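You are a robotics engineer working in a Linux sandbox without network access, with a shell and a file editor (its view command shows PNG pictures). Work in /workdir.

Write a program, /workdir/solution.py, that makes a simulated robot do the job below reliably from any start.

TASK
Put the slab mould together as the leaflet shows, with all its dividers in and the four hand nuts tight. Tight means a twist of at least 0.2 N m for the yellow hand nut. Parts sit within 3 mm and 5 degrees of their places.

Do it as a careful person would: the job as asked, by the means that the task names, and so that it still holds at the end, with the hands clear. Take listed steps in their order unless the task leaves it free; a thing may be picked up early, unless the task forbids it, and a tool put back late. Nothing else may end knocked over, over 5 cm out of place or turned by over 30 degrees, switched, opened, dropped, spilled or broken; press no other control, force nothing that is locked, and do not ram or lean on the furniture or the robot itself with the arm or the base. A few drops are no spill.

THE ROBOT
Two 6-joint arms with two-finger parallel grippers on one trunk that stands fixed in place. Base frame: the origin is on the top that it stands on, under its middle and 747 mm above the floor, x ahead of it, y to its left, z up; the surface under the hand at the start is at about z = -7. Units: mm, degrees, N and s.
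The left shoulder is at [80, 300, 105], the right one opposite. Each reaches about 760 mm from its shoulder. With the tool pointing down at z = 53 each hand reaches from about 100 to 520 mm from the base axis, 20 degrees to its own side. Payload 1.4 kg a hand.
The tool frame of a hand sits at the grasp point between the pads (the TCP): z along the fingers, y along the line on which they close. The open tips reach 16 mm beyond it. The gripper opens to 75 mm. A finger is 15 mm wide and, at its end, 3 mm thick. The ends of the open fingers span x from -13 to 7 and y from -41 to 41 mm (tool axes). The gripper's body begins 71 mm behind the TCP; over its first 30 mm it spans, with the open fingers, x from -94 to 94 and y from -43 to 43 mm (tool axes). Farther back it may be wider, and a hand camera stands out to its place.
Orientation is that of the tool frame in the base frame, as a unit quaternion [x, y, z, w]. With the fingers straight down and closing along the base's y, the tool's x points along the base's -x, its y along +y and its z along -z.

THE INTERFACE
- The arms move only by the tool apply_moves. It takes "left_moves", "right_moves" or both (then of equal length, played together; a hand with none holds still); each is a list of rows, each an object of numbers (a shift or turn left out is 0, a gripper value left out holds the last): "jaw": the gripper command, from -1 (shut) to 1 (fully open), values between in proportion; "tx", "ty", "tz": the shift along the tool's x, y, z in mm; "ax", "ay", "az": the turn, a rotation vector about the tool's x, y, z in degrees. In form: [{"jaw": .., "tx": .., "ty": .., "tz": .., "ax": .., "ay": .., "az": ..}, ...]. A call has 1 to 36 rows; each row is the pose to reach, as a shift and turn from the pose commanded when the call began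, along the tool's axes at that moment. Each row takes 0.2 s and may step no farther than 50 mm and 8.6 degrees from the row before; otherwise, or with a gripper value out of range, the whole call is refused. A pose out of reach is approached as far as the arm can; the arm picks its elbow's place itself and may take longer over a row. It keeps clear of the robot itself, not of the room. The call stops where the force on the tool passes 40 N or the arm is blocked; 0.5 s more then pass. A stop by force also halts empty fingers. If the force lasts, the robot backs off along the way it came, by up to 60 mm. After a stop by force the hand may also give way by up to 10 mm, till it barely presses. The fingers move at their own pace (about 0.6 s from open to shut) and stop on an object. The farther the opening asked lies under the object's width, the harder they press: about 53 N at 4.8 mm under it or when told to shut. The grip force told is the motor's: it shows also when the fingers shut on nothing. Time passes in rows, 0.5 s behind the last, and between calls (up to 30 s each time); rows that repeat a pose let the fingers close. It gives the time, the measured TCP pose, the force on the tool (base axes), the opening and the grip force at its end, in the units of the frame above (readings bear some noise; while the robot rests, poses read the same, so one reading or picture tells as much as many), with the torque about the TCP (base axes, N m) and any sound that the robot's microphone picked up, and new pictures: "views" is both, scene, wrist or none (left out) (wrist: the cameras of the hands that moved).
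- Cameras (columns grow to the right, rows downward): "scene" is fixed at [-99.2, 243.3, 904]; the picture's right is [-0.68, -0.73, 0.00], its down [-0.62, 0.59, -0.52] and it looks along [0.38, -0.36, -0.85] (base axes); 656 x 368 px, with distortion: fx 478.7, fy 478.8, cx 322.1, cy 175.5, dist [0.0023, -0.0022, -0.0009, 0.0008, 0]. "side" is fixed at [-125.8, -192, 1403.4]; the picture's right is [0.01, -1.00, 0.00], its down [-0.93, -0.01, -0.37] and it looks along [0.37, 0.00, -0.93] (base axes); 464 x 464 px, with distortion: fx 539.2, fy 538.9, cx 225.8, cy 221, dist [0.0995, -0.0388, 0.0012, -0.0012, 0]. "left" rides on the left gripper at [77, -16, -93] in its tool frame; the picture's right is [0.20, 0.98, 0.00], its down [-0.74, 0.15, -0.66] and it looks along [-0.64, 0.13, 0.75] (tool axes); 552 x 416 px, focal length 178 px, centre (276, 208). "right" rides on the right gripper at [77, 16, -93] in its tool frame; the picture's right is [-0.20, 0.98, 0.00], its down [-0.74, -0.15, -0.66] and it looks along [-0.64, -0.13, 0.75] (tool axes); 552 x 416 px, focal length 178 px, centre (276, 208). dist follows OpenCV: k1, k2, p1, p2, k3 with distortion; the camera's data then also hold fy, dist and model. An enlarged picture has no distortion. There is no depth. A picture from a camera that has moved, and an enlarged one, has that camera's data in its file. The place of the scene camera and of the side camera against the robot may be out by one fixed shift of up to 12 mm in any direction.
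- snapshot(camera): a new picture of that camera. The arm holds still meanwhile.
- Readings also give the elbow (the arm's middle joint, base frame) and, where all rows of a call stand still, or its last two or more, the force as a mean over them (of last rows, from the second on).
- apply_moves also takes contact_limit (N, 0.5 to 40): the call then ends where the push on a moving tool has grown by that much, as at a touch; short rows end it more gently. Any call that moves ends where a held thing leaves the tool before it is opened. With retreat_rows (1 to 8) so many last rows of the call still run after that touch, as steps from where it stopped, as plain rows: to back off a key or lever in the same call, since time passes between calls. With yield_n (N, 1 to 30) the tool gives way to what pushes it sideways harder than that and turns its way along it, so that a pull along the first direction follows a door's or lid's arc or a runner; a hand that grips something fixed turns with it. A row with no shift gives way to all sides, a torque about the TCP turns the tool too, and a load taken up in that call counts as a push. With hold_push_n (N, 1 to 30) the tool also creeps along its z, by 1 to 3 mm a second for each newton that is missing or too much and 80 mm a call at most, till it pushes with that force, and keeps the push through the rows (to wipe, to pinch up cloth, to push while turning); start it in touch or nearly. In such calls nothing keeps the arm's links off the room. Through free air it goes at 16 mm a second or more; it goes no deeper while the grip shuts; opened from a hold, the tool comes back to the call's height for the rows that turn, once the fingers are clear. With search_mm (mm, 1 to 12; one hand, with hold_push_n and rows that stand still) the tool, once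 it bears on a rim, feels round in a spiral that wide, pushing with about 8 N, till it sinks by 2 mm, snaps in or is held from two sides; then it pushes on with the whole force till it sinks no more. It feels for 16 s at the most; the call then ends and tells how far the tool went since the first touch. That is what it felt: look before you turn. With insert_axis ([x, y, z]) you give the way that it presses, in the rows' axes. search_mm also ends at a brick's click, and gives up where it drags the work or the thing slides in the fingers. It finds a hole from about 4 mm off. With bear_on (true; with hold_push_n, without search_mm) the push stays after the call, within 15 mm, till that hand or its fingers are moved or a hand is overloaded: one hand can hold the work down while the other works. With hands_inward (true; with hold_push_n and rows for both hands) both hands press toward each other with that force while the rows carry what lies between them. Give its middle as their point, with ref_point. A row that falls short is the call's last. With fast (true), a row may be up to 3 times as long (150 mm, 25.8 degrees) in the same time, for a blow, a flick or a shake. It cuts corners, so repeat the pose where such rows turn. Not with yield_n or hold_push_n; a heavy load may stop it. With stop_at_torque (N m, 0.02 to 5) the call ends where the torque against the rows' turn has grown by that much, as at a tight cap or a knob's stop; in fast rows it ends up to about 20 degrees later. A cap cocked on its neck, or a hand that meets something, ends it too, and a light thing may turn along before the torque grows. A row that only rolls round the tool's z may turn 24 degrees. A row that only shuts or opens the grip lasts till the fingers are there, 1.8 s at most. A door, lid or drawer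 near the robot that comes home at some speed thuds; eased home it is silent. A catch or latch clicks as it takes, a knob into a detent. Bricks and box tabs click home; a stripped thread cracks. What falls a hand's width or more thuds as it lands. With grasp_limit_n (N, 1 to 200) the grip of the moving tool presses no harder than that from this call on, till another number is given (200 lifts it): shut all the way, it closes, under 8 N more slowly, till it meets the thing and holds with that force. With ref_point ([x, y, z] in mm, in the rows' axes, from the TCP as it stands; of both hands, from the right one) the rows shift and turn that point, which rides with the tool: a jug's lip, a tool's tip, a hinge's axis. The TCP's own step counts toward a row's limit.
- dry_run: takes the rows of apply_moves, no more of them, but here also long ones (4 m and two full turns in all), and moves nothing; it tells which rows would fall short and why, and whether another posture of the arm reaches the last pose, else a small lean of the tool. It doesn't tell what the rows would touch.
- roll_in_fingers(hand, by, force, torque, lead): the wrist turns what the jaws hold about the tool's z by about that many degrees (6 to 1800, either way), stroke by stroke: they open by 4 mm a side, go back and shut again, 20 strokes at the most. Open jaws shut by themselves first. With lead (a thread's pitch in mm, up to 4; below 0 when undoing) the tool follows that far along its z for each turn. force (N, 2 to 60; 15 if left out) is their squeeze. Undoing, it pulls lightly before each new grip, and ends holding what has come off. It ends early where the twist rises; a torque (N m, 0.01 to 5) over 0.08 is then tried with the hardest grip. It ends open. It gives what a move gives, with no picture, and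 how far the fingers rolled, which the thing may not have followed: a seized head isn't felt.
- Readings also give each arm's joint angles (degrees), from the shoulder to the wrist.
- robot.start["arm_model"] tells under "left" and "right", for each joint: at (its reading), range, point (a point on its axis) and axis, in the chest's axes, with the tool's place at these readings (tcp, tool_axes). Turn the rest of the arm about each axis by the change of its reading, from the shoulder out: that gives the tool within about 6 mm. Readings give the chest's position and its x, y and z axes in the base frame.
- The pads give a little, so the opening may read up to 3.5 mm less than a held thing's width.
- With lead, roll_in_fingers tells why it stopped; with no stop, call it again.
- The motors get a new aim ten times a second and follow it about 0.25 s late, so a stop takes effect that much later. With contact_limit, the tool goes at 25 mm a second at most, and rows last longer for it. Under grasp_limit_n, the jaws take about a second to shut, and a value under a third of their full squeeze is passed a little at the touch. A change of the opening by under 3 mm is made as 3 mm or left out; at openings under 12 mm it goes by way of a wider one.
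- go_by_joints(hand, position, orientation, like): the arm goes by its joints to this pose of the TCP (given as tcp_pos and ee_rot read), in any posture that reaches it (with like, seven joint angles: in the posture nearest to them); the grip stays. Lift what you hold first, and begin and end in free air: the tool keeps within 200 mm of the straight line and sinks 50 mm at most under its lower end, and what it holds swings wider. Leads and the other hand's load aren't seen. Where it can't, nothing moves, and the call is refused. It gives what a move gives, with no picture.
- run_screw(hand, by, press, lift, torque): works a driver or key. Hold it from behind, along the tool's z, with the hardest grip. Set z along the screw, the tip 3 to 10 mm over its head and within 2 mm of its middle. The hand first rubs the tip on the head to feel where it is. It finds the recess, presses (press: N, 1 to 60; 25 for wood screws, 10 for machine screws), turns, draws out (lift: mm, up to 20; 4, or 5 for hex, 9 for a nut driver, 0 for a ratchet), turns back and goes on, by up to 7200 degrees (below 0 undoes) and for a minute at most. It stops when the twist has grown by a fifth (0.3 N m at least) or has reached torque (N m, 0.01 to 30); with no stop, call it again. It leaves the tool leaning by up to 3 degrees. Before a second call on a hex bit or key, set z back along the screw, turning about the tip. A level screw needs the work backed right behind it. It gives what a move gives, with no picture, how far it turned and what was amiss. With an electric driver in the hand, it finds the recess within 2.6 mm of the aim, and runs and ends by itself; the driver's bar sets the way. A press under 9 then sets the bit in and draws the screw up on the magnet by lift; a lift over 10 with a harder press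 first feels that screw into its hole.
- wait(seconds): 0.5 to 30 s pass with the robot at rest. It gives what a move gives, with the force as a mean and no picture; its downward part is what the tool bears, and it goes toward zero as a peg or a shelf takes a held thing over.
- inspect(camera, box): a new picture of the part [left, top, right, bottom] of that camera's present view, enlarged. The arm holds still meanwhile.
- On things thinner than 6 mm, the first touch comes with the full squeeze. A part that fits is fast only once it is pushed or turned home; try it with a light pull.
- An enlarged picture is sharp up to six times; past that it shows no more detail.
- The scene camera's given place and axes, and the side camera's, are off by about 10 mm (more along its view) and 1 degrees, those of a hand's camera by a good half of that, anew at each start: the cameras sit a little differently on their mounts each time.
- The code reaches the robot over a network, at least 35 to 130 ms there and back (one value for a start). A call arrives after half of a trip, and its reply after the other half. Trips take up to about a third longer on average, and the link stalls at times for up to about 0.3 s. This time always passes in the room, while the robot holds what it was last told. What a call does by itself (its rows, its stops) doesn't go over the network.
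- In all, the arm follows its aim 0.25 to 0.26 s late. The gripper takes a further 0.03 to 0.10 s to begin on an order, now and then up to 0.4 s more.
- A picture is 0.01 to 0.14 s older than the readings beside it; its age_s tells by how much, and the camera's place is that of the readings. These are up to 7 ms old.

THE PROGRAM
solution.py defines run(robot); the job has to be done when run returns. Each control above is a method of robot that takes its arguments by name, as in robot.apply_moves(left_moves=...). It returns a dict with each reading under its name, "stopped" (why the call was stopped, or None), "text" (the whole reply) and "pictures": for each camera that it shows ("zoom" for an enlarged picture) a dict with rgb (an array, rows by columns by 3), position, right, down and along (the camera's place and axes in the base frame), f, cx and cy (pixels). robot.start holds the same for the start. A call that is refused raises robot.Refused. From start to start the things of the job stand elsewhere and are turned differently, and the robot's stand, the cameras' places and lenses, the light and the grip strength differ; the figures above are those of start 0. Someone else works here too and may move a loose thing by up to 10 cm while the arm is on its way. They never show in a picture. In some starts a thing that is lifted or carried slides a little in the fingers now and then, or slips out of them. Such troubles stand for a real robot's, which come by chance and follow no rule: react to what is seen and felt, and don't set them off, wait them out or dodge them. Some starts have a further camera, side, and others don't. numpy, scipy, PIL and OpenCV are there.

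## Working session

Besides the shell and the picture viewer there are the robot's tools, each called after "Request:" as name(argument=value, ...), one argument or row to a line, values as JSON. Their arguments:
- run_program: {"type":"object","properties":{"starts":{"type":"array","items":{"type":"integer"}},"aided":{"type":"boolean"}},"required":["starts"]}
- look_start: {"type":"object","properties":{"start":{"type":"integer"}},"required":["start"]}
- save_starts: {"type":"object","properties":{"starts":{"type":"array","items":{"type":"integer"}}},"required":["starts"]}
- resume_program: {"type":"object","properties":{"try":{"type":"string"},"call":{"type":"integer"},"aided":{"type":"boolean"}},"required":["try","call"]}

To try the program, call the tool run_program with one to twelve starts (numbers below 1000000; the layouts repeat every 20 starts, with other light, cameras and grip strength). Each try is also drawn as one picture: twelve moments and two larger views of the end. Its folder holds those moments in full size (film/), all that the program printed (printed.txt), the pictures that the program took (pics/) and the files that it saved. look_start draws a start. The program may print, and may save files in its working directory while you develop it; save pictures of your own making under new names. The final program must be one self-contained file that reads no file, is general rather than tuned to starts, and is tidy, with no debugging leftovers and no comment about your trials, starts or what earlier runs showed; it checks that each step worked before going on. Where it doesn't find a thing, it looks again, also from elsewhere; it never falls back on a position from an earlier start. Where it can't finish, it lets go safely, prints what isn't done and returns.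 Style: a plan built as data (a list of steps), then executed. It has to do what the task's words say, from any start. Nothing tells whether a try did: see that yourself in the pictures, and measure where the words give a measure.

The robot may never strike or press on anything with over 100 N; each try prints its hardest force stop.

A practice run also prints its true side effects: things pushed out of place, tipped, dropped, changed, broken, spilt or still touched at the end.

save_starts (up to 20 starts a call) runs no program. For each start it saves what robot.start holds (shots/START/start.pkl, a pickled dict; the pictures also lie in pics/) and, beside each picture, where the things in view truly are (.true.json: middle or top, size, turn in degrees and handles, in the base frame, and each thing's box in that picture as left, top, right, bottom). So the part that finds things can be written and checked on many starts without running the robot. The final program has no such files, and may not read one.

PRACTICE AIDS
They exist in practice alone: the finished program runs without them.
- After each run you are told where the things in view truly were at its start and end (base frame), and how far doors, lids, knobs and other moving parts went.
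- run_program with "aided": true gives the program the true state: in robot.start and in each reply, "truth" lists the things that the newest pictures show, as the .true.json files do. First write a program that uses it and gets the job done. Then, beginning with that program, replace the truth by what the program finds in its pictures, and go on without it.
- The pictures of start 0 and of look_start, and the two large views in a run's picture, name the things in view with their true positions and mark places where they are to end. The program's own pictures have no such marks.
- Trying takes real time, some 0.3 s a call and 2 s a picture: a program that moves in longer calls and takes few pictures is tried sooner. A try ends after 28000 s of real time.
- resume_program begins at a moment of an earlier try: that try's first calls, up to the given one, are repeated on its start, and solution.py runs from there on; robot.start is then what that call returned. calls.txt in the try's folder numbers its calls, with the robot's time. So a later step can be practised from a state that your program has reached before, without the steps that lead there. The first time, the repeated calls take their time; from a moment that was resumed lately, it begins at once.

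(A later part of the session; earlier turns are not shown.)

```bash
cd /workdir && cat src/j_nuts.py src/k_run.py src/f_detect.py
```

```text
# ---------------------------------------------------------------- the hand nuts

HAND_NUT = KINDS["hand nut"]
RUNNING_GRIP, SNUG_TWIST, FINAL_TWIST = 15, 0.15, 0.38


def arc(first, last, step):
    return np.linspace(first, last, int(abs(last - first) / step) + 2)[1:]


def start_nut(bench, kind):
    """Puts one more nut on its stud and gives it a first turn."""
    hold, hop = fetch(bench, kind)
    arm, seat = hop.arm, inv(bench.plate) @ hop.goal
    mouth = kind.entry - seat[2, 3]
    hold.sight()
    for sway in (0.3, 0.8, 1.2, 1.8):
        arm.settle(hold.tool_for(hold.plate @ seat, mouth + 4), 0.8, 2)
        hold.sight()
        note("lined up", hold.ends(seat).ravel())
        feel_in(hold, hold.plate @ seat, mouth + 2, THREAD_START - 3, sway)
        note("at mouth", (hold.ends(seat) - (0, 0, mouth)).ravel(), arm.read("wrist_force"))
        x, y, z = hold.ends(seat).mean(0)
        if np.hypot(x, y) < 2.5 and z < THREAD_START + 1.7:
            break
    else:
        raise Trouble("the hand nut does not go onto its stud")
    places = hold.plate @ seat @ hinge(2, arc(0, -230, 7))
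    reach = arm.leeway(arm.joints_for(np.array([hold.tool_for(places, rise) for rise in (0, 26)]))).min(0)
    places = places[:max(1, np.argmin(np.r_[reach > 1, False]))]
    arm.follow(arm.joints_for(hold.tool_for(places, z - 3.5)) + arm.trim)
    note("! turned", len(places) * 7, z, (inv(places[-1]) @ hold.pose())[:3, 3], arm.twist_on(places[-1]))
    release(hold)
    confirm_seated(bench, hop, hold.part, inv(hold.plate) @ places[-1] @ shift(z=THREAD_START))


class Spanner:
    """A hand that turns a nut on its stud, stroke by stroke. Turns are counted about the seat's z axis."""

    def __init__(self, bench, index):
        self.bench, self.seat = bench, HAND_NUT.seats[index]
        self.place = bench.plate @ self.seat
        self.nut = inv(self.seat) @ bench.seated.pop((HAND_NUT.name, index)).pose
        self.arm, self.grasp, self.first, self.last = self.best_stroke()
        bench.tried.append(self.tool_at(self.first))

    def best_stroke(self):
        yaws = np.arange(0, 360, 5)
        places = np.array([self.place @ hinge(2, yaws, (0, 0, z)) for z in (0, 30)])
        options = []
        for arm, (grasp, cost) in itertools.product(self.bench.arms, grasps_of(HAND_NUT._replace(period=360))):
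            leeway = arm.leeway(arm.joints_for(places @ grasp)).min(0)
            for span in (180, 120, 60):
                least = ndimage.minimum_filter1d(leeway, span // 5 + 5, mode="wrap")
                middle = yaws[least.argmax()]
                if least.max() > 1:
                    first, last = middle + span / 2, middle - span / 2
                    dislike = dislike_of(self.place @ turn(z=first) @ grasp, self.bench.tried)
                    options.append((cost + dislike + 6 / least.max() + 900 / span, arm, grasp, first, last))
        relief = self.bench.relief()
        for _, arm, grasp, first, last in sorted(options, key=lambda option: option[0]):
            if all(relief.admits(arm, self.place @ turn(z=yaw) @ grasp, open_for(HAND_NUT))
                   for yaw in arc(first + 20, last, 10)):
                return arm, grasp, first, last
        raise Trouble("no hand can turn a nut on this stud")

    def tool_at(self, yaw, rise=0.0):
        return self.place @ hinge(2, yaw, (0, 0, self.nut[2, 3] / 2 + rise)) @ self.grasp

    def turned(self):
        middle = (self.first + self.last) / 2
        return middle + wrap(yaw_of(inv(self.place) @ self.arm.tool() @ inv(self.grasp)) - middle)

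    def look(self):
        plate, fit = sight(self.bench, self.arm, NUT, lambda mould: mould @ self.seat @ self.nut,
                           spread(0.4, 0.4, 2.5, 1, 1, 12))
        if fit.support < 0.5:
            raise Trouble("the hand nut is not on its stud")
        self.place = plate @ self.seat
        off = inv(self.place) @ fit.pose
        self.nut = shift(z=max(off[2, 3], 0)) @ turn(z=yaw_of(off))
        note("nut", fit.support, off[:3, 3], off[:2, 2] * 57)

    def turn_to(self, yaw, step, rise=0.0, rest=0, **options):
        yaws = np.r_[arc(self.turned(), yaw, step), [yaw] * rest]
        stop = self.arm.send(forward(self.arm.side, self.arm.joints_for(self.tool_at(yaws, rise))), **options)
        if stop and "torque" not in stop:
            raise Trouble(stop)
        return stop

    def take(self, force):
        """Swings the open hand back and shuts it between the nut's lobes."""
        self.turn_to(self.first + 10 - (self.first + 10 - yaw_of(self.nut)) % 60, 18, fast=True)
        if not 21 < self.arm.grip(0, force) < 29:
            raise Slipped("the hand nut is not between the fingers")

    def let_go(self):
        self.nut = shift(z=self.nut[2, 3]) @ turn(z=self.turned())
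        self.arm.relax()
        self.arm.grip(open_for(HAND_NUT))

    def run_down(self):
        """One light stroke. Tells whether the nut began to bear."""
        self.take(RUNNING_GRIP)
        push = 2.5 * (self.nut[2, 3] > THREAD_START - 1.5)
        snug = self.turn_to(self.last, 7, -push, stop_at_torque=SNUG_TWIST)
        note("stroke", self.turned() - self.first, self.arm.twist_on(self.place), self.arm.opening())
        self.let_go()
        return bool(snug)

    def draw_up(self):
        """One slow stroke with the full grip, which ends once the nut is tight. Gives the last twist."""
        self.take(200)
        twists = [0.0]
        for yaw in arc(self.turned(), self.last, 4):
            self.arm.follow(self.arm.joints_for(self.tool_at([yaw] * 3)))
            twists.append(self.arm.twist_on(self.place))
            if min(twists[-2:]) > FINAL_TWIST or twists[-1] > 1.25 * FINAL_TWIST:
                break
        note("! draw", np.array(twists[1:]), self.turned() - yaw)
        self.let_go()
        return twists[-1]

    def close_in(self):
        self.look()
        yaw = self.turned()
        self.arm.slide(self.tool_at(yaw, 27), self.tool_at(yaw))

    def tighten(self):
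        arm = self.arm
        arm.jaw = open_for(HAND_NUT)
        self.bench.travel(arm, arm.joints_for(self.tool_at(self.first, 27)))
        self.close_in()
        snug, slips = self.nut[2, 3] < 1.5, 0
        for stroke in range(1, 4500 // int(self.first - self.last)):
            try:
                if snug:
                    twist_now = self.draw_up()
                    if twist_now > FINAL_TWIST:
                        break
                    snug = twist_now > SNUG_TWIST
                else:
                    snug = self.run_down()
            except Slipped:
                note("! slipped")
                slips += 1
                if slips > 2:
                    raise
                arm.slide(shift(z=27) @ arm.relax())
                arm.grip(open_for(HAND_NUT))
                self.close_in()
            if snug or stroke % 4 == 0:
                self.look()
        else:
            raise Trouble("the hand nut does not get tight")
        arm.slide(self.tool_at(self.turned(), 27))
        self.look()
        note("! tight", self.nut[2, 3], stroke)
        if self.nut[2, 3] > SEATED_WITHIN:
            raise Trouble("the hand nut is stuck above the clamp bar")


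def tighten_nut(bench, index):
    spanner = Spanner(bench, index)
    note("hop tighten nut", spanner.arm.name, untwist(spanner.grasp @ turn(y=180)), spanner.first - spanner.last)
    try:
        spanner.tighten()
    finally:
        bench.seated[HAND_NUT.name, index] = Body(NUT, spanner.seat @ spanner.nut)


# ---------------------------------------------------------------- the plan

Step = namedtuple("Step", "words action arguments")
TRIES = 5


def put_in(bench, kind, count):
    """Sees to it that so many parts of this kind are in."""
    if len(kind.seats) - len(bench.free_seats(kind)) < count:
        (start_nut if kind is HAND_NUT else fit_part)(bench, kind)


def hands_clear(bench):
    for arm in bench.arms:
        bench.park(arm)


PLAN = [
    Step("find the base plate and learn the arms' errors", Bench.learn, ()),
    Step("find the parts", Bench.survey, ()),
    *(Step(f"put in {kind.name} {n + 1}", put_in, (kind, n + 1))
      for kind in KINDS.values() for n in range(len(kind.seats))),
    *(Step(f"tighten hand nut {n + 1}", tighten_nut, (n,)) for n in (0, 3, 1, 2)),
    *(Step(f"check that hand nut {n + 1} is still tight", tighten_nut, (n,)) for n in (2, 3, 0, 1)),
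    Step("take the hands away", hands_clear, ()),
]


def put_back(hold):
    """Returns a held part to where it was taken from; failing that, lowers it onto what lies beneath."""
    try:
        lift(hold)
        carry(hold, hold.part.pose)
        set_down(hold, hold.part.pose)
    except Trouble:
        if hold.gripped():
            drop = np.arange(5, hold.pose()[2, 3] + 10, 5)
            hold.arm.send([shift(z=-z) @ hold.arm.aim for z in drop], contact_limit=6)
    release(hold)


def let_go(bench):
    """Leaves both hands empty and out of the way."""
    if bench.hold and bench.hold.gripped():
        with contextlib.suppress(Trouble):
            put_back(bench.hold)
    bench.hold = None
    for arm in bench.arms:
        with contextlib.suppress(Trouble):
            arm.back_off(CRUISE + 30)
        with contextlib.suppress(Trouble):
            bench.park(arm)


def carry_out(bench, step):
    """Does a step; after a trouble it lets go, looks the table over again and tries anew."""
    bench.tried = []
    for attempt in range(TRIES):
        try:
            if attempt and bench.ground is not None:
                bench.survey(aside=7.0 * attempt - 17)
            step.action(bench, *step.arguments)
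            dump(bench, step.words)
            return True
        except Trouble as trouble:
            print(f"{step.words}: {trouble}")
            note("! TROUBLE", bench.link.readings["time"], trouble)
            let_go(bench)
    return False


def run(robot):
    bench = Bench(robot)
    for done, step in enumerate(PLAN):
        if not carry_out(bench, step):
            print("Not done: " + "; ".join(left.words for left in PLAN[done:]) + ".")
            return
    print("The slab mould is together and its four hand nuts are tight.")


# ---------------------------------------------------------------- finding the loose parts

TABLE = Grid(2.0)
# For each material: its hue, how far the hue may stray, and its least and greatest saturation.
COLOURS = {"wood": (36, 14, 0.25, 0.75), "white": (0, 181, 0.0, 0.2), "teal": (186, 25, 0.22, 1.0),
           "pink": (338, 24, 0.17, 1.0), "rust": (18, 10, 0.35, 1.0), "yellow": (45, 10, 0.58, 1.0)}


class Part:
    def __init__(self, kind, where):
        self.kind, self.shape, self.pose = kind, kind.shape, where


def coloured(rgb, material):
    hue, sat, _ = hue_sat_value(rgb)
    middle, stray, least, most = COLOURS[material]
    return (np.abs(wrap(hue - middle)) < stray) & (sat >= least) & (sat <= most)


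def disc(diameter):
    cells = int(diameter / TABLE.cell) // 2 * 2 + 1
    return cv2.getStructuringElement(cv2.MORPH_ELLIPSE, (cells, cells))


def standing(T, level):
    return shift(*T[:2, 3], level) @ turn(z=yaw_of(T))


def clear_of_hand(view):
    """For each pixel a weight that fades out toward the fingers and the picture's rim."""
    mask = np.pad(np.ones(view.size[::-1] - 2, np.uint8), 1)
    hand = view.screens[0]
    for box in hand.shape.boxes:
        pixels = view.project(apply(hand.pose, list(itertools.product(*box))))
        cv2.fillConvexPoly(mask, cv2.convexHull(np.clip(pixels, -3000, 3000).astype(np.int32)), 0)
    return np.minimum(cv2.distanceTransform(mask, cv2.DIST_L2, 3) / 12, 1)


def top_view(views, z):
    """The table as seen from above, blended from many views so that what lies at height z is sharp.

    The table itself comes out with a brightness of about 1.
    """
    total = np.zeros(TABLE.shape + (4,), np.float32)
    points = TABLE.points(z)
    for view in views:
        eye = view.pose[:3, 3]
        window = TABLE.window(eye, 2.2 * (eye[2] - z))
        pixels = view.project(points[window]).astype(np.float32)
        steepness = (eye[2] - z) / norm(points[window] - eye, axis=2)
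        weight = cv2.remap(clear_of_hand(view), pixels, None, cv2.INTER_LINEAR)
        weight *= view.f * np.maximum(steepness - 0.41, 0) ** 2
        colours = view.colours(pixels)
        greys = colours[(weight > 0) & coloured(colours, "white"), 1]
        level = np.clip(np.percentile(greys, 20), 35, 130) if len(greys) > 500 else 75
        total[window] += np.dstack([colours * (weight / level)[..., None], weight])
    return total[..., :3] / (total[..., 3:] + 1e-6)


def strip_guesses(top, shape, count):
    """Places and turns at which a bright line in the top view has the length of this shape."""
    length, width, _ = shape.high - shape.low
    light = top.max(2) * coloured(top, shape.material)
    ridge = cv2.morphologyEx(light, cv2.MORPH_TOPHAT, disc(width + (40 if width > 20 else 10)))
    crest = (light > 0.85 * cv2.dilate(light, disc(12))) & (light > 0.7 * cv2.dilate(light, np.ones((61, 61))))
    votes = np.clip((ridge / (light + 0.01) - 0.04) / 0.12, 0, 1) * crest
    xy, votes = TABLE.xy[votes > 0], votes[votes > 0]
    guesses = []
    while len(guesses) < count and len(xy) > 20:
        best = (0, None)
        for yaw in np.arange(0, 180, 1.5):
            turned = xy @ rot((0, 0, yaw))[:2, :2]
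            corner = turned.min(0) - (length, 2 * width)
            index = np.round((turned - corner) / (4, 2)).astype(int)
            size = index.max(0) + (int(length / 4), int(width))
            cells = np.bincount(index @ (size[1], 1), votes, size.prod()).reshape(size).astype(np.float32)
            across, along = int(width / 2) // 2 * 2 + 1, int(length / 4) // 2 * 2 + 1
            inside, longer = [cv2.boxFilter(cells, -1, (across, n), normalize=False) for n in (along, along + 12)]
            score = (2 * inside - longer) / (2 * across * along)
            if score.max() > best[0]:
                middle = corner + np.multiply(np.unravel_index(score.argmax(), size), (4, 2))
                best = (score.max(), turn(z=yaw) @ shift(*middle))
        if best[0] < 0.2:
            break
        guesses.append(best[1])
        rest = (np.abs(apply(inv(best[1]), np.c_[xy, 0 * votes])[:, :2]) > (length / 2, width / 2 + 5)).any(1)
        xy, votes = xy[rest], votes[rest]
    return guesses


def nut_guesses(top, count):
    share = cv2.filter2D(coloured(top, "yellow").astype(np.float32), -1, disc(22) / disc(22).sum())
    guesses = []
    while len(guesses) < count and share.max() > 0.4:
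        xy = TABLE.place(np.unravel_index(share.argmax(), TABLE.shape))
        guesses.append(shift(*xy))
        share[TABLE.window(xy, 20)] = 0
    return guesses


def resting_cov(view, T, mm, degrees):
    """Doubt about how a thing that stands level at about T appears in a view."""
    return spread(mm, mm, 0.8, 0.3, 0.3, degrees) + carried(inv(T) @ view.pose, 3 * view.cov)


def screened(views, bodies):
    """Copies of the views in which these bodies hide what lies behind them."""
    views = [copy.copy(view) for view in views]
    for view in views:
        view.screens = view.screens + list(bodies)
    return views


def best_views(views, part, count):
    def worth(view):
        points = apply(part.pose, Edges(view, [Body(part.shape, np.eye(4))], part.pose, stride=3).points)
        depth = apply(inv(view.pose), points)[:, 2]
        return np.sum(np.sqrt(view.f / depth) * (view.pose[2, 3] / norm(points - view.pose[:3, 3], axis=1)))

    return sorted(views, key=worth, reverse=True)[:count]


def confirm(views, kind, guess):
    """Tries a guess, each way round, against the edges in the best views. Gives its support and the part."""
    guess = standing(guess, np.mean(kind.levels))
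    views = best_views(views, Part(kind, guess), 4)
    bodies = [Body(kind.shape, np.eye(4))]
    turns, doubt = {360: ((0, 180), 1.0), 180: ((0,), 1.0), 60: ((0, 20, 40), 8.0)}[kind.period]
    rise = np.std(kind.levels)
    found = []
    for yaw in turns:
        T = guess @ turn(z=yaw)
        fits = [fit_pose([view], bodies, T, resting_cov(view, T, 3, doubt) + spread(4, 0, rise, 0, 0, 0))
                for view in views]
        T = max(fits, key=lambda fit: fit.count).pose
        fit = fit_pose(views, bodies, standing(T, T[2, 3]), spread(2, 2, 1 + rise, 0.3, 0.3, doubt), search=0)
        alone = np.average([f.support for f in fits], weights=[f.count + 1e-3 for f in fits])
        level = min(kind.levels, key=lambda z: abs(z - fit.pose[2, 3]))
        found.append((0.7 * alone + 0.3 * fit.support, Part(kind, standing(fit.pose, level))))
    return max(found, key=lambda pair: pair[0])


def overlap(a, b):
    spine = apply(inv(b.pose) @ a.pose, np.linspace(a.shape.low * (1, 0, 0), a.shape.high * (1, 0, 0), 30))
    return (np.abs(spine[:, :2]) < b.shape.high[:2] + 1).all(1).any()


def find_parts(views, kind, allowed, others):
    """The parts of this kind that show in the views within the allowed cells, the surest first."""
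    allowed = allowed.astype(np.uint8)
    for other in others:
        TABLE.paint(allowed, apply(other.pose, corners(other.shape, 4)), 0)
    top = top_view(views, np.mean(kind.levels) + kind.shape.high[2]) * allowed[..., None]
    count = len(kind.seats) + 2
    guesses = nut_guesses(top, count) if kind.shape is NUT else strip_guesses(top, kind.shape, count)
    tried = sorted([confirm(screened(views, others), kind, guess) for guess in guesses], key=lambda pair: -pair[0])
    parts = []
    for support, part in tried:
        if 0.35 < support < 0.75:
            neighbours = [p for s, p in tried if s > 0.5 and not overlap(part, p)]
            support, part = confirm(screened(views, [*others, *neighbours]), kind, part.pose)
        if support > (0.58 if kind.shape.high[1] < 3 else 0.66) and not any(overlap(part, p) for p in parts):
            parts.append(part)
    return parts


def find_leaflet(top, plate):
    """The middle of the line on which the leaflet's stand meets the table behind the plate; x points into it."""
    light = top.max(2)[::2, ::2]
    pale = np.where(light > 1.5, 1, -1.0 * (light > 0.1)).astype(np.float32)
    away = TABLE.xy[::2, ::2] - plate[:2, 3]
    behind = (away[..., 0] > 100) & (away[..., 0] < 300) & (np.abs(away[..., 1]) < 300)
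    span = np.arange(-70, 71) * 2 * TABLE.cell
    patch = np.stack(np.meshgrid(span, span, [0], indexing="ij"), -1)[:, :, 0]
    found = []
    for askew in np.arange(-15, 16, 1.5):
        yaw = wrap(yaw_of(plate) - 90, 180) + askew
        x, y, _ = np.moveaxis(apply(turn(z=-yaw), patch), -1, 0)
        board = (x >= 0) & (x < 70) & (np.abs(y) < LEAFLET_HALF)
        rim = (x > -16) & (x < 30) & (np.abs(y) < LEAFLET_HALF + 30)
        pattern = np.where(board, 1.0, -1.0 * rim).astype(np.float32)
        match = cv2.filter2D(pale, -1, pattern, borderType=cv2.BORDER_CONSTANT) * behind
        found.append((match.max() * (1 - 0.02 * abs(askew)), yaw, np.unravel_index(match.argmax(), match.shape)))
    _, yaw, index = max(found)
    return shift(*TABLE.place(2 * np.array(index))) @ turn(z=yaw)


def beyond_far_edge(bare):
    """The cells behind the table, where the room's wall stands."""
    table = cv2.morphologyEx(bare, cv2.MORPH_OPEN, disc(14))
    ends = np.c_[(table * TABLE.xy[..., 0]).max(0), TABLE.xy[0, :, 1]]
    found = []
    for slope in np.arange(-0.2, 0.2, 0.004):
        reach = ends[ends[:, 0] > 500] @ (1, slope)
        found += [((np.abs(reach - x) < 5).sum(), x, slope) for x in reach[::8]]
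    votes, x, slope = max(found, default=(0, 0, 0))
    return (TABLE.xy @ (1, slope) > x + 6) & (votes > 100)


def find_racks(top, plate, parts):
    """The cells taken up by the wooden racks."""
    wood = (coloured(top, "wood") & (top.max(2) > 0.9)).astype(np.uint8)
    TABLE.paint(wood, apply(plate, corners(PLATE, 8)), 0)
    for part in parts:
        if part.pose[2, 3] == 0:
            TABLE.paint(wood, apply(part.pose, corners(part.shape, 8)), 0)
    wood = cv2.morphologyEx(wood, cv2.MORPH_OPEN, disc(6))
    for part in parts:
        if part.pose[2, 3] == RACK_FLOOR and part.shape is not LONG_WALL:
            TABLE.paint(wood, apply(part.pose, list(itertools.product((-70, 70), (-20, 20), [0]))), 1)
    labels, count = ndimage.label(cv2.morphologyEx(wood, cv2.MORPH_CLOSE, disc(60)))
    racks = np.zeros(TABLE.shape, np.uint8)
    for label in range(1, count + 1):
        if (labels == label).sum() > 1000:
            TABLE.paint(racks, cv2.boxPoints(cv2.minAreaRect(TABLE.xy[labels == label].astype(np.float32))), 1)
    for part in parts:
        if part.pose[2, 3] == RACK_FLOOR:
            TABLE.paint(racks, apply(part.pose, list(itertools.product((-70, 70), (-22, 22), [0]))), 1)
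    return racks
```

```bash
cd /workdir && cat src/c_vision.py src/e_survey.py
```

```text
# ---------------------------------------------------------------- pictures and edge fitting

GREY = np.array([0.30, 0.59, 0.11])
# For each material, the mix of red, green and blue in which it outshines what lies around it.
CONTRAST = {
    "wood": (1.0, 0.0, -0.75),
    "white": (-0.2, 0.2, 1.0),
    "teal": (-1.0, 0.5, 0.5),
    "pink": (0.7, -1.4, 0.7),
    "rust": (1.2, -1.5, 0.3),
    "yellow": (0.0, 1.0, -1.0),
    "black": (-0.4, -0.4, -0.2),
}

Body = namedtuple("Body", "shape pose")
Fit = namedtuple("Fit", "pose cov support count")


class View:
    """A picture, with the pose of its camera in the frame in which things are to be fitted."""

    def __init__(self, picture):
        self.rgb = np.array(picture["rgb"], np.float32)
        self.f = float(picture["f"])
        self.centre = np.array([picture["cx"], picture["cy"]], float) - 0.5
        self.size = np.array(self.rgb.shape[1::-1])
        u, _, vt = np.linalg.svd(np.array([picture[k] for k in ("right", "down", "along")], float).T)
        self.pose = pose(u @ vt, picture["position"])
        self.screens = []

    def pixels(self, points):
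        """Pixels of points given in the camera's frame."""
        return points[..., :2] / np.maximum(points[..., 2:], 1.0) * self.f + self.centre

    def project(self, points):
        return self.pixels(apply(inv(self.pose), points))

    def shows(self, pixels, margin=3):
        return ((pixels >= margin) & (pixels <= self.size - 1 - margin)).all(-1)

    def rays(self, pixels):
        flat = (np.asarray(pixels, float) - self.centre) / self.f
        return np.concatenate([flat, np.ones_like(flat[..., :1])], -1) @ self.pose[:3, :3].T

    def on_level(self, pixels, z):
        rays = self.rays(pixels)
        return self.pose[:3, 3] + rays * (z - self.pose[2, 3]) / np.minimum(rays[..., 2:], -1e-3)

    def colours(self, pixels):
        grid = np.asarray(pixels, np.float32)
        taken = cv2.remap(self.rgb, grid.reshape(len(grid), -1, 2), None, cv2.INTER_LINEAR,
                          borderMode=cv2.BORDER_REPLICATE)
        return taken.reshape(grid.shape[:-1] + (3,))


def unhidden(eye, points, bodies):
    free = np.ones(len(points), bool)
    for body in bodies:
        back = inv(body.pose)
        free[free] = ~body.shape.hides(apply(back, eye), apply(back, points[free]))
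    return free


class Edges:
    """The visible edge samples of some bodies in one view, and the picture's profile across each."""

    def __init__(self, view, bodies, X, stride=1):
        self.view = view
        self.to_camera = inv(view.pose)
        C = self.to_camera @ X
        eye = inv(C)[:3, 3]
        samples = np.concatenate([b.shape.samples[::stride] @ b.pose[:3, :3].T for b in bodies])
        owner = np.concatenate([np.full(len(b.shape.samples[::stride]), i) for i, b in enumerate(bodies)])
        samples[:, 0] += np.array([b.pose[:3, 3] for b in bodies])[owner]
        sight = eye - samples[:, 0]
        facing = np.einsum("nij,nj->ni", samples[:, 2:], sight / norm(sight, axis=1, keepdims=True))
        local = apply(C, samples[:, 0])
        keep = (local[:, 2] > 15) & view.shows(view.pixels(local)) & (facing.max(1) > 0.1)
        lifted = samples[keep, 0] + 0.03 * (samples[keep, 2] + samples[keep, 3])
        screens = [Body(s.shape, inv(X) @ s.pose) for s in view.screens]
        keep[keep] = unhidden(eye, lifted, screens + list(bodies))
        samples, facing, local, owner = samples[keep], facing[keep], local[keep], owner[keep]

        pixels = view.pixels(local)
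        along = view.pixels(local + 0.1 * samples[:, 1] @ C[:3, :3].T) - pixels
        along /= norm(along, axis=1, keepdims=True) + 1e-12
        across = along[:, ::-1] * (1, -1)
        # On an outline the part outshines its ground. Where both faces show, the upper one is the brighter,
        # except on a nut, which is small enough to lie in the hand's shadow.
        crease = facing.min(1) > 0.04
        height = samples[:, 2:, 2]
        bright = np.where(crease, height.argmax(1), facing.argmax(1))
        inward = -samples[np.arange(len(samples)), 3 - bright]
        side = ((view.pixels(local + 0.1 * inward @ C[:3, :3].T) - pixels) * across).sum(1)
        usable = ~crease | (height.max(1) > 0.7)
        mix = np.where(crease[:, None], GREY, np.array([CONTRAST[b.shape.material] for b in bodies])[owner])
        self.points, self.owner, self.mix = samples[usable, 0], owner[usable], mix[usable]
        self.either_way = (crease & np.array([b.shape is NUT for b in bodies])[owner])[usable]
        self.pixels, self.along = pixels[usable], along[usable]
        self.across = (across * np.where(side < 0, -1, 1)[:, None])[usable]

    def offsets(self, X):
        """How far each sample moves across its edge under pose X, and the slope of that by a twist."""
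        C = self.to_camera @ X
        local = apply(C, self.points)
        moved = ((self.view.pixels(local) - self.pixels) * self.across).sum(1)
        depth = np.maximum(local[:, 2:], 1.0)
        slope = np.c_[self.across, -(self.across * local[:, :2] / depth).sum(1)] * self.view.f / depth @ C[:3, :3]
        return moved, np.c_[slope, np.radians(np.cross(self.points, slope))]

    def candidates(self, reach, count=4):
        """The places and strengths of the best steps of the right sign across each sample."""
        steps = np.arange(-reach - 2, reach + 2.1, 0.5)
        grid = (self.pixels[:, None, None] + self.across[:, None, None] * steps[:, None]
                + self.along[:, None, None] * np.array([-1.0, 0.0, 1.0])[:, None, None])
        profile = self.view.colours(grid).mean(1)
        rise = (profile[:, 4:] + profile[:, 3:-1] - profile[:, 1:-3] - profile[:, :-4]) / 3
        signed = np.einsum("nkc,nc->nk", rise, self.mix)[:, 1:-1]
        signed[self.either_way] = np.abs(signed[self.either_way])
        size = norm(rise, axis=2)
        before, at, after = size[:, :-2], size[:, 1:-1], size[:, 2:]
        peak = (at >= before) & (at > after) & (signed > 1.5) & (at > 5) & self.view.shows(grid[:, 1, 3:-3], 1)
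        strength = np.where(peak, signed / (np.abs(signed) + 4), 0)
        place = steps[3:-3] + 0.25 * (before - after) / np.minimum(before - 2 * at + after, -1e-6)
        best = np.argsort(-strength, axis=1)[:, :count]
        strength = np.take_along_axis(strength, best, 1)
        return np.where(strength > 0, np.take_along_axis(place, best, 1), 1e3), strength


def nearest_steps(places, strengths, moved, width):
    """Residual and robust weight of the step that suits each sample best."""
    gap = places - moved[..., None]
    weight = strengths / (1 + (gap / width) ** 2) ** 2
    best = weight.argmax(-1)[..., None]
    return np.take_along_axis(gap, best, -1)[..., 0], np.take_along_axis(weight, best, -1)[..., 0]


def search_pose(views, bodies, X, cov, tries=60):
    """Many guesses round X slide onto the pictures' edges; the best supported one wins."""
    found = []
    for view in views:
        edges = Edges(view, bodies, X, stride=1 + sum(len(b.shape.samples) for b in bodies) // 900)
        if len(edges.points) >= 8:
            J = edges.offsets(X)[1]
            sigma = np.percentile(np.sqrt(np.einsum("ni,ij,nj->n", J, cov, J)), 80)
            found.append((J, np.full(len(J), sigma), *edges.candidates(int(np.clip(3 * sigma, 4, 45)), 5)))
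    if not found:
        return X
    J, sigmas, places, strengths = map(np.concatenate, zip(*found))
    stiffness = inv(cov)
    d = np.random.default_rng(0).normal(size=(tries, 6)) @ np.linalg.cholesky(cov).T * 1.2
    d[0] = 0
    for width in np.geomspace(np.maximum(2.0, 0.9 * sigmas), 1.5, 8):
        gap, weight = nearest_steps(places, strengths, d @ J.T, width[:, None])
        weight = weight / width ** 2
        H = (weight[:, None] * J.T) @ J + stiffness
        d = d + np.linalg.solve(H, ((weight * gap) @ J - d @ stiffness)[..., None])[..., 0]
    score = nearest_steps(places, strengths, d @ J.T, 1.5)[1].sum(1) - 0.3 * ((d @ stiffness) * d).sum(1)
    return X @ twist(d[score.argmax()])


def fit_pose(views, bodies, guess, cov, search=1):
    """The pose that lays the bodies' edges on those in the views, starting from an uncertain guess.

    The rough search for it uses so many of the first views.
    """
    X = guess
    if search:
        X = search_pose(views[:search], bodies, X, cov)
        X = search_pose(views[:search], bodies, X, cov / 4, tries=20)
    H = stiffness = inv(cov)
    for reach, widths in ((5, (3.0, 2.0, 1.5)), (3, (1.5, 1.0, 1.0))):
        sets = [e for e in (Edges(v, bodies, X) for v in views) if len(e.points)]
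        if not sets:
            return Fit(guess, cov, 0.0, 0)
        places, strengths = map(np.concatenate, zip(*[e.candidates(reach, 2) for e in sets]))
        for width in widths:
            moved, J = map(np.concatenate, zip(*[e.offsets(X) for e in sets]))
            gap, weight = nearest_steps(places, strengths, moved, width)
            H = J.T @ (J * weight[:, None]) + stiffness
            X = X @ twist(np.linalg.solve(H, J.T @ (weight * gap) - stiffness @ untwist(inv(guess) @ X)))
    found = np.abs(gap) < 0.8
    return Fit(X, inv(H), float(found.mean()), int(found.sum()))


# ---------------------------------------------------------------- finding the plate and learning the arms

TABLE_TINT = np.array([0.97, 1.0, 1.03])


class Grid:
    """Square cells over the table; the first index runs along x."""

    def __init__(self, cell, low=(-40, -920), high=(780, 920)):
        self.cell, self.low = cell, np.array(low, float)
        self.xy = np.stack(np.meshgrid(*[np.arange(a, b, cell) for a, b in zip(low, high)], indexing="ij"), -1)
        self.shape = self.xy.shape[:2]

    def points(self, z):
        return np.dstack([self.xy, np.full(self.shape, z)])

    def place(self, index):
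        return self.low + self.cell * np.asarray(index, float)

    def window(self, xy, radius):
        return tuple(slice(*np.maximum((c + np.array([-radius, radius])) / self.cell, 0).astype(int))
                     for c in xy[:2] - self.low)

    def paint(self, image, points, value):
        """Fills the outline of the points."""
        outline = np.round((points[:, 1::-1] - self.low[::-1]) / self.cell * 16).astype(np.int32)
        return cv2.fillConvexPoly(image, cv2.convexHull(outline), float(value), shift=4)

    def at(self, values, xy):
        index = np.clip(np.round((xy[..., :2] - self.low) / self.cell).astype(int), 0, np.subtract(self.shape, 1))
        return values[index[..., 0], index[..., 1]]


def hue_sat_value(rgb):
    return np.moveaxis(cv2.cvtColor(np.asarray(rgb, np.float32), cv2.COLOR_RGB2HSV), -1, 0)


def plate_in(view):
    """The plate's rough pose in a fixed camera's picture: the largest patch of bright wood of its size."""
    grid = Grid(4.0, (0, -650), (700, 650))
    pixels = view.project(grid.points(PLATE_TOP))
    hue, sat, value = hue_sat_value(view.colours(pixels))
    wood = (np.abs(hue - 38) < 11) & (sat > 0.28) & view.shows(pixels)
    if wood.sum() < 500:
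        return []
    wood = (wood * np.minimum(value / np.percentile(value[wood], 70), 1) ** 2).astype(np.float32)
    span = np.arange(-55, 56) * grid.cell
    patch = np.stack(np.meshgrid(span, span, [0], indexing="ij"), -1)[:, :, 0]
    found = []
    for yaw in range(0, 180, 2):
        x, y, _ = np.abs(np.moveaxis(apply(turn(z=-yaw), patch), -1, 0))
        groove = ((np.abs(y - 86.5) < 8) & (x < 151)) | ((np.abs(x - 115.5) < 8) & (y < 80))
        pattern = np.where((x < 162) & (y < 106), 1.0 - 2.5 * groove, -1.0 * ((x < 178) & (y < 122)))
        match = cv2.filter2D(wood, -1, pattern.astype(np.float32), borderType=cv2.BORDER_CONSTANT)
        found.append((match.max(), yaw, np.unravel_index(match.argmax(), grid.shape)))
    return [shift(*grid.place(index)) @ turn(z=yaw) for _, yaw, index in sorted(found, reverse=True)[:3]]


def box_round(view, points, margin):
    pixels = view.project(points)
    return np.r_[np.maximum(pixels.min(0) - margin, 0), np.minimum(pixels.max(0) + margin, view.size)]


def corners(shape, margin=0.0):
    return np.array(list(itertools.product(*zip(shape.low - margin, shape.high + margin))))


def find_plate(link):
    fits = []
    for camera in link.fixed_cameras:
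        view = link.view(camera)
        guesses = plate_in(view)
        if guesses:
            close = link.view(camera, box_round(view, apply(guesses[0], corners(PLATE)), 12))
            fits += [fit_pose([close], [Body(PLATE, np.eye(4))], guess, spread(8, 8, 0.1, 0.6, 0.6, 2))
                     for guess in guesses]
    fits = [fit for fit in fits if fit.support > 0.4]
    if not fits:
        return None
    best = max(fits, key=lambda fit: fit.support).pose
    return shift(*best[:2, 3]) @ turn(z=yaw_of(best))


def locate_camera(arm, views, bodies, frame, doubt=2.0):
    """Fits bodies of known pose to the hand's views. Gives the fit, and the camera's pose that follows from it."""
    to_frame = inv(frame) @ views[0].pose
    fit = fit_pose(views, bodies, frame, carried(to_frame, doubt * arm.camera_cov(views[0].state)))
    return fit, frame @ inv(fit.pose) @ views[0].pose


def learn_from_plate(arm, views, plate):
    bodies = [Body(PLATE, np.eye(4))]
    for view in views:
        arm.place_view(view)
    fit, camera = locate_camera(arm, views, bodies, plate, 1.0 if len(arm.sightings) < 1 else 3.0)
    for view in views:
        arm.place_view(view, camera)
        view.screens.append(Body(STUD_SET, plate))
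    fit = fit_pose(views, bodies, plate, spread(20, 20, 20, 8, 8, 8), search=0)
    if fit.support < 0.72 or fit.count < (350 if len(arm.sightings) < 2 else 200):
        return False
    to_camera = inv(camera) @ fit.pose
    arm.add_sighting(views[0].state, plate @ inv(to_camera), carried(to_camera, fit.cov))
    return True


def colour_cast(views, plate):
    """A camera's tint, taking the table round the plate for grey."""
    ring = np.array([(x, y, 0) for x in range(-300, 301, 10) for y in range(-250, 251, 10)])
    ring = apply(plate, ring[(np.abs(ring[:, :2]) > PLATE.high[:2] + 15).any(1)])
    tints = [np.zeros((1, 3))]
    for view in views:
        pixels = view.project(ring)
        seen = view.shows(pixels) & unhidden(view.pose[:3, 3], ring, view.screens + [Body(PLATE, plate)])
        colours = view.colours(pixels)[seen]
        tints.append(np.log((colours[colours.max(1) < 150] + 1) / TABLE_TINT))
    tints = np.concatenate(tints)
    tints -= tints.mean(1, keepdims=True)
    usual = np.zeros(3)
    for width in (0.3, 0.15, 0.08, 0.05, 0.05):
        usual = np.average(tints, 0, np.exp(-np.square((tints - usual) / width).sum(1)) + 1e-12)
    return np.exp(usual)


def high_postures(arm, plate):
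    """Many postures with the hand well above everything on the table, on the plate's side of the arm."""
    rng = np.random.default_rng(0)
    count = 6000
    places = rng.uniform((170, -220, 135), (390, 220, 200), (count, 3))
    places[:, 1] += np.clip(plate[1, 3] + 60 * arm.side, 300 * arm.side - 300, 300 * arm.side + 300)
    T = tool_pose(places, rng.uniform(-150, 150, count), rng.uniform(-8, 28, count), rng.uniform(-15, 15, count))
    q = arm.joints_for(T)
    return q[(arm.leeway(q) > 3) & (q[:, 1] > -25)]


def plate_viewpoints(arm, plate):
    """The high postures from which the hand's camera sees most of the plate."""
    q = high_postures(arm, plate)
    marks = np.c_[apply(plate, PLATE.samples[::12, 0]), np.ones(len(PLATE.samples[::12]))]
    x, y, z, _ = np.moveaxis(inv(arm.tool(q) @ arm.mount()) @ marks.T, 1, 0)
    seen = ((np.abs(x) < 1.2 * z) & (y > -1.1 * z) & (y < -0.2 * z)).mean(1)
    best = np.argsort(-seen)[:150]
    return list(q[best[seen[best] > 0.6 * seen.max()]])


def fingertip_viewpoints(arm, plate):
    """The high postures in which the hand's camera sees the fingertips against the plate."""
    q = high_postures(arm, plate)
    T = inv(plate) @ arm.tool(q)
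    eye = (T @ arm.mount())[:, :3, 3:]
    rays = (T @ np.array([(5, s * 30, z, 1) for s in (1, -1) for z in (22, -5)]).T)[:, :3] - eye
    spots = eye + rays * (PLATE_TOP - eye[:, 2:]) / np.minimum(rays[:, 2:], -1e-3)
    return q[np.argsort((np.abs(spots[:, :2]) - [[107], [78]]).max((1, 2)))[:6]]


def learn_arm(arm, plate):
    """Looks at the plate from the postures that tell most, till the arm's errors are known."""
    def sight_from(posture):
        arm.swing((arm.aimed_joints() + posture) / 2 - (0, 8, 0, 0, 0, 0), posture)
        views = arm.look(AHEAD)
        if learn_from_plate(arm, views, plate):
            taken.append(views[0])

    taken = []
    postures = plate_viewpoints(arm, plate)
    slopes = [arm.camera_slopes(q) for q in postures]
    arm.jaw = 50.0
    for _ in range(min(24, len(postures))):
        gain = [np.linalg.slogdet(J @ arm.errors_cov @ J.T + arm.play())[1] for J in slopes]
        choice = int(np.argmax(gain)) if arm.sightings else 0
        slopes.pop(choice)
        sight_from(postures.pop(choice))
        if len(arm.sightings) >= 10:
            break
    if len(arm.sightings) < 6:
        raise Trouble(f"the {arm.name} hand's camera did not make out the plate")
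    arm.cast = colour_cast(taken, plate)
    for posture in fingertip_viewpoints(arm, plate):
        sight_from(posture)
        if arm.sight_fingertips():
            break
```

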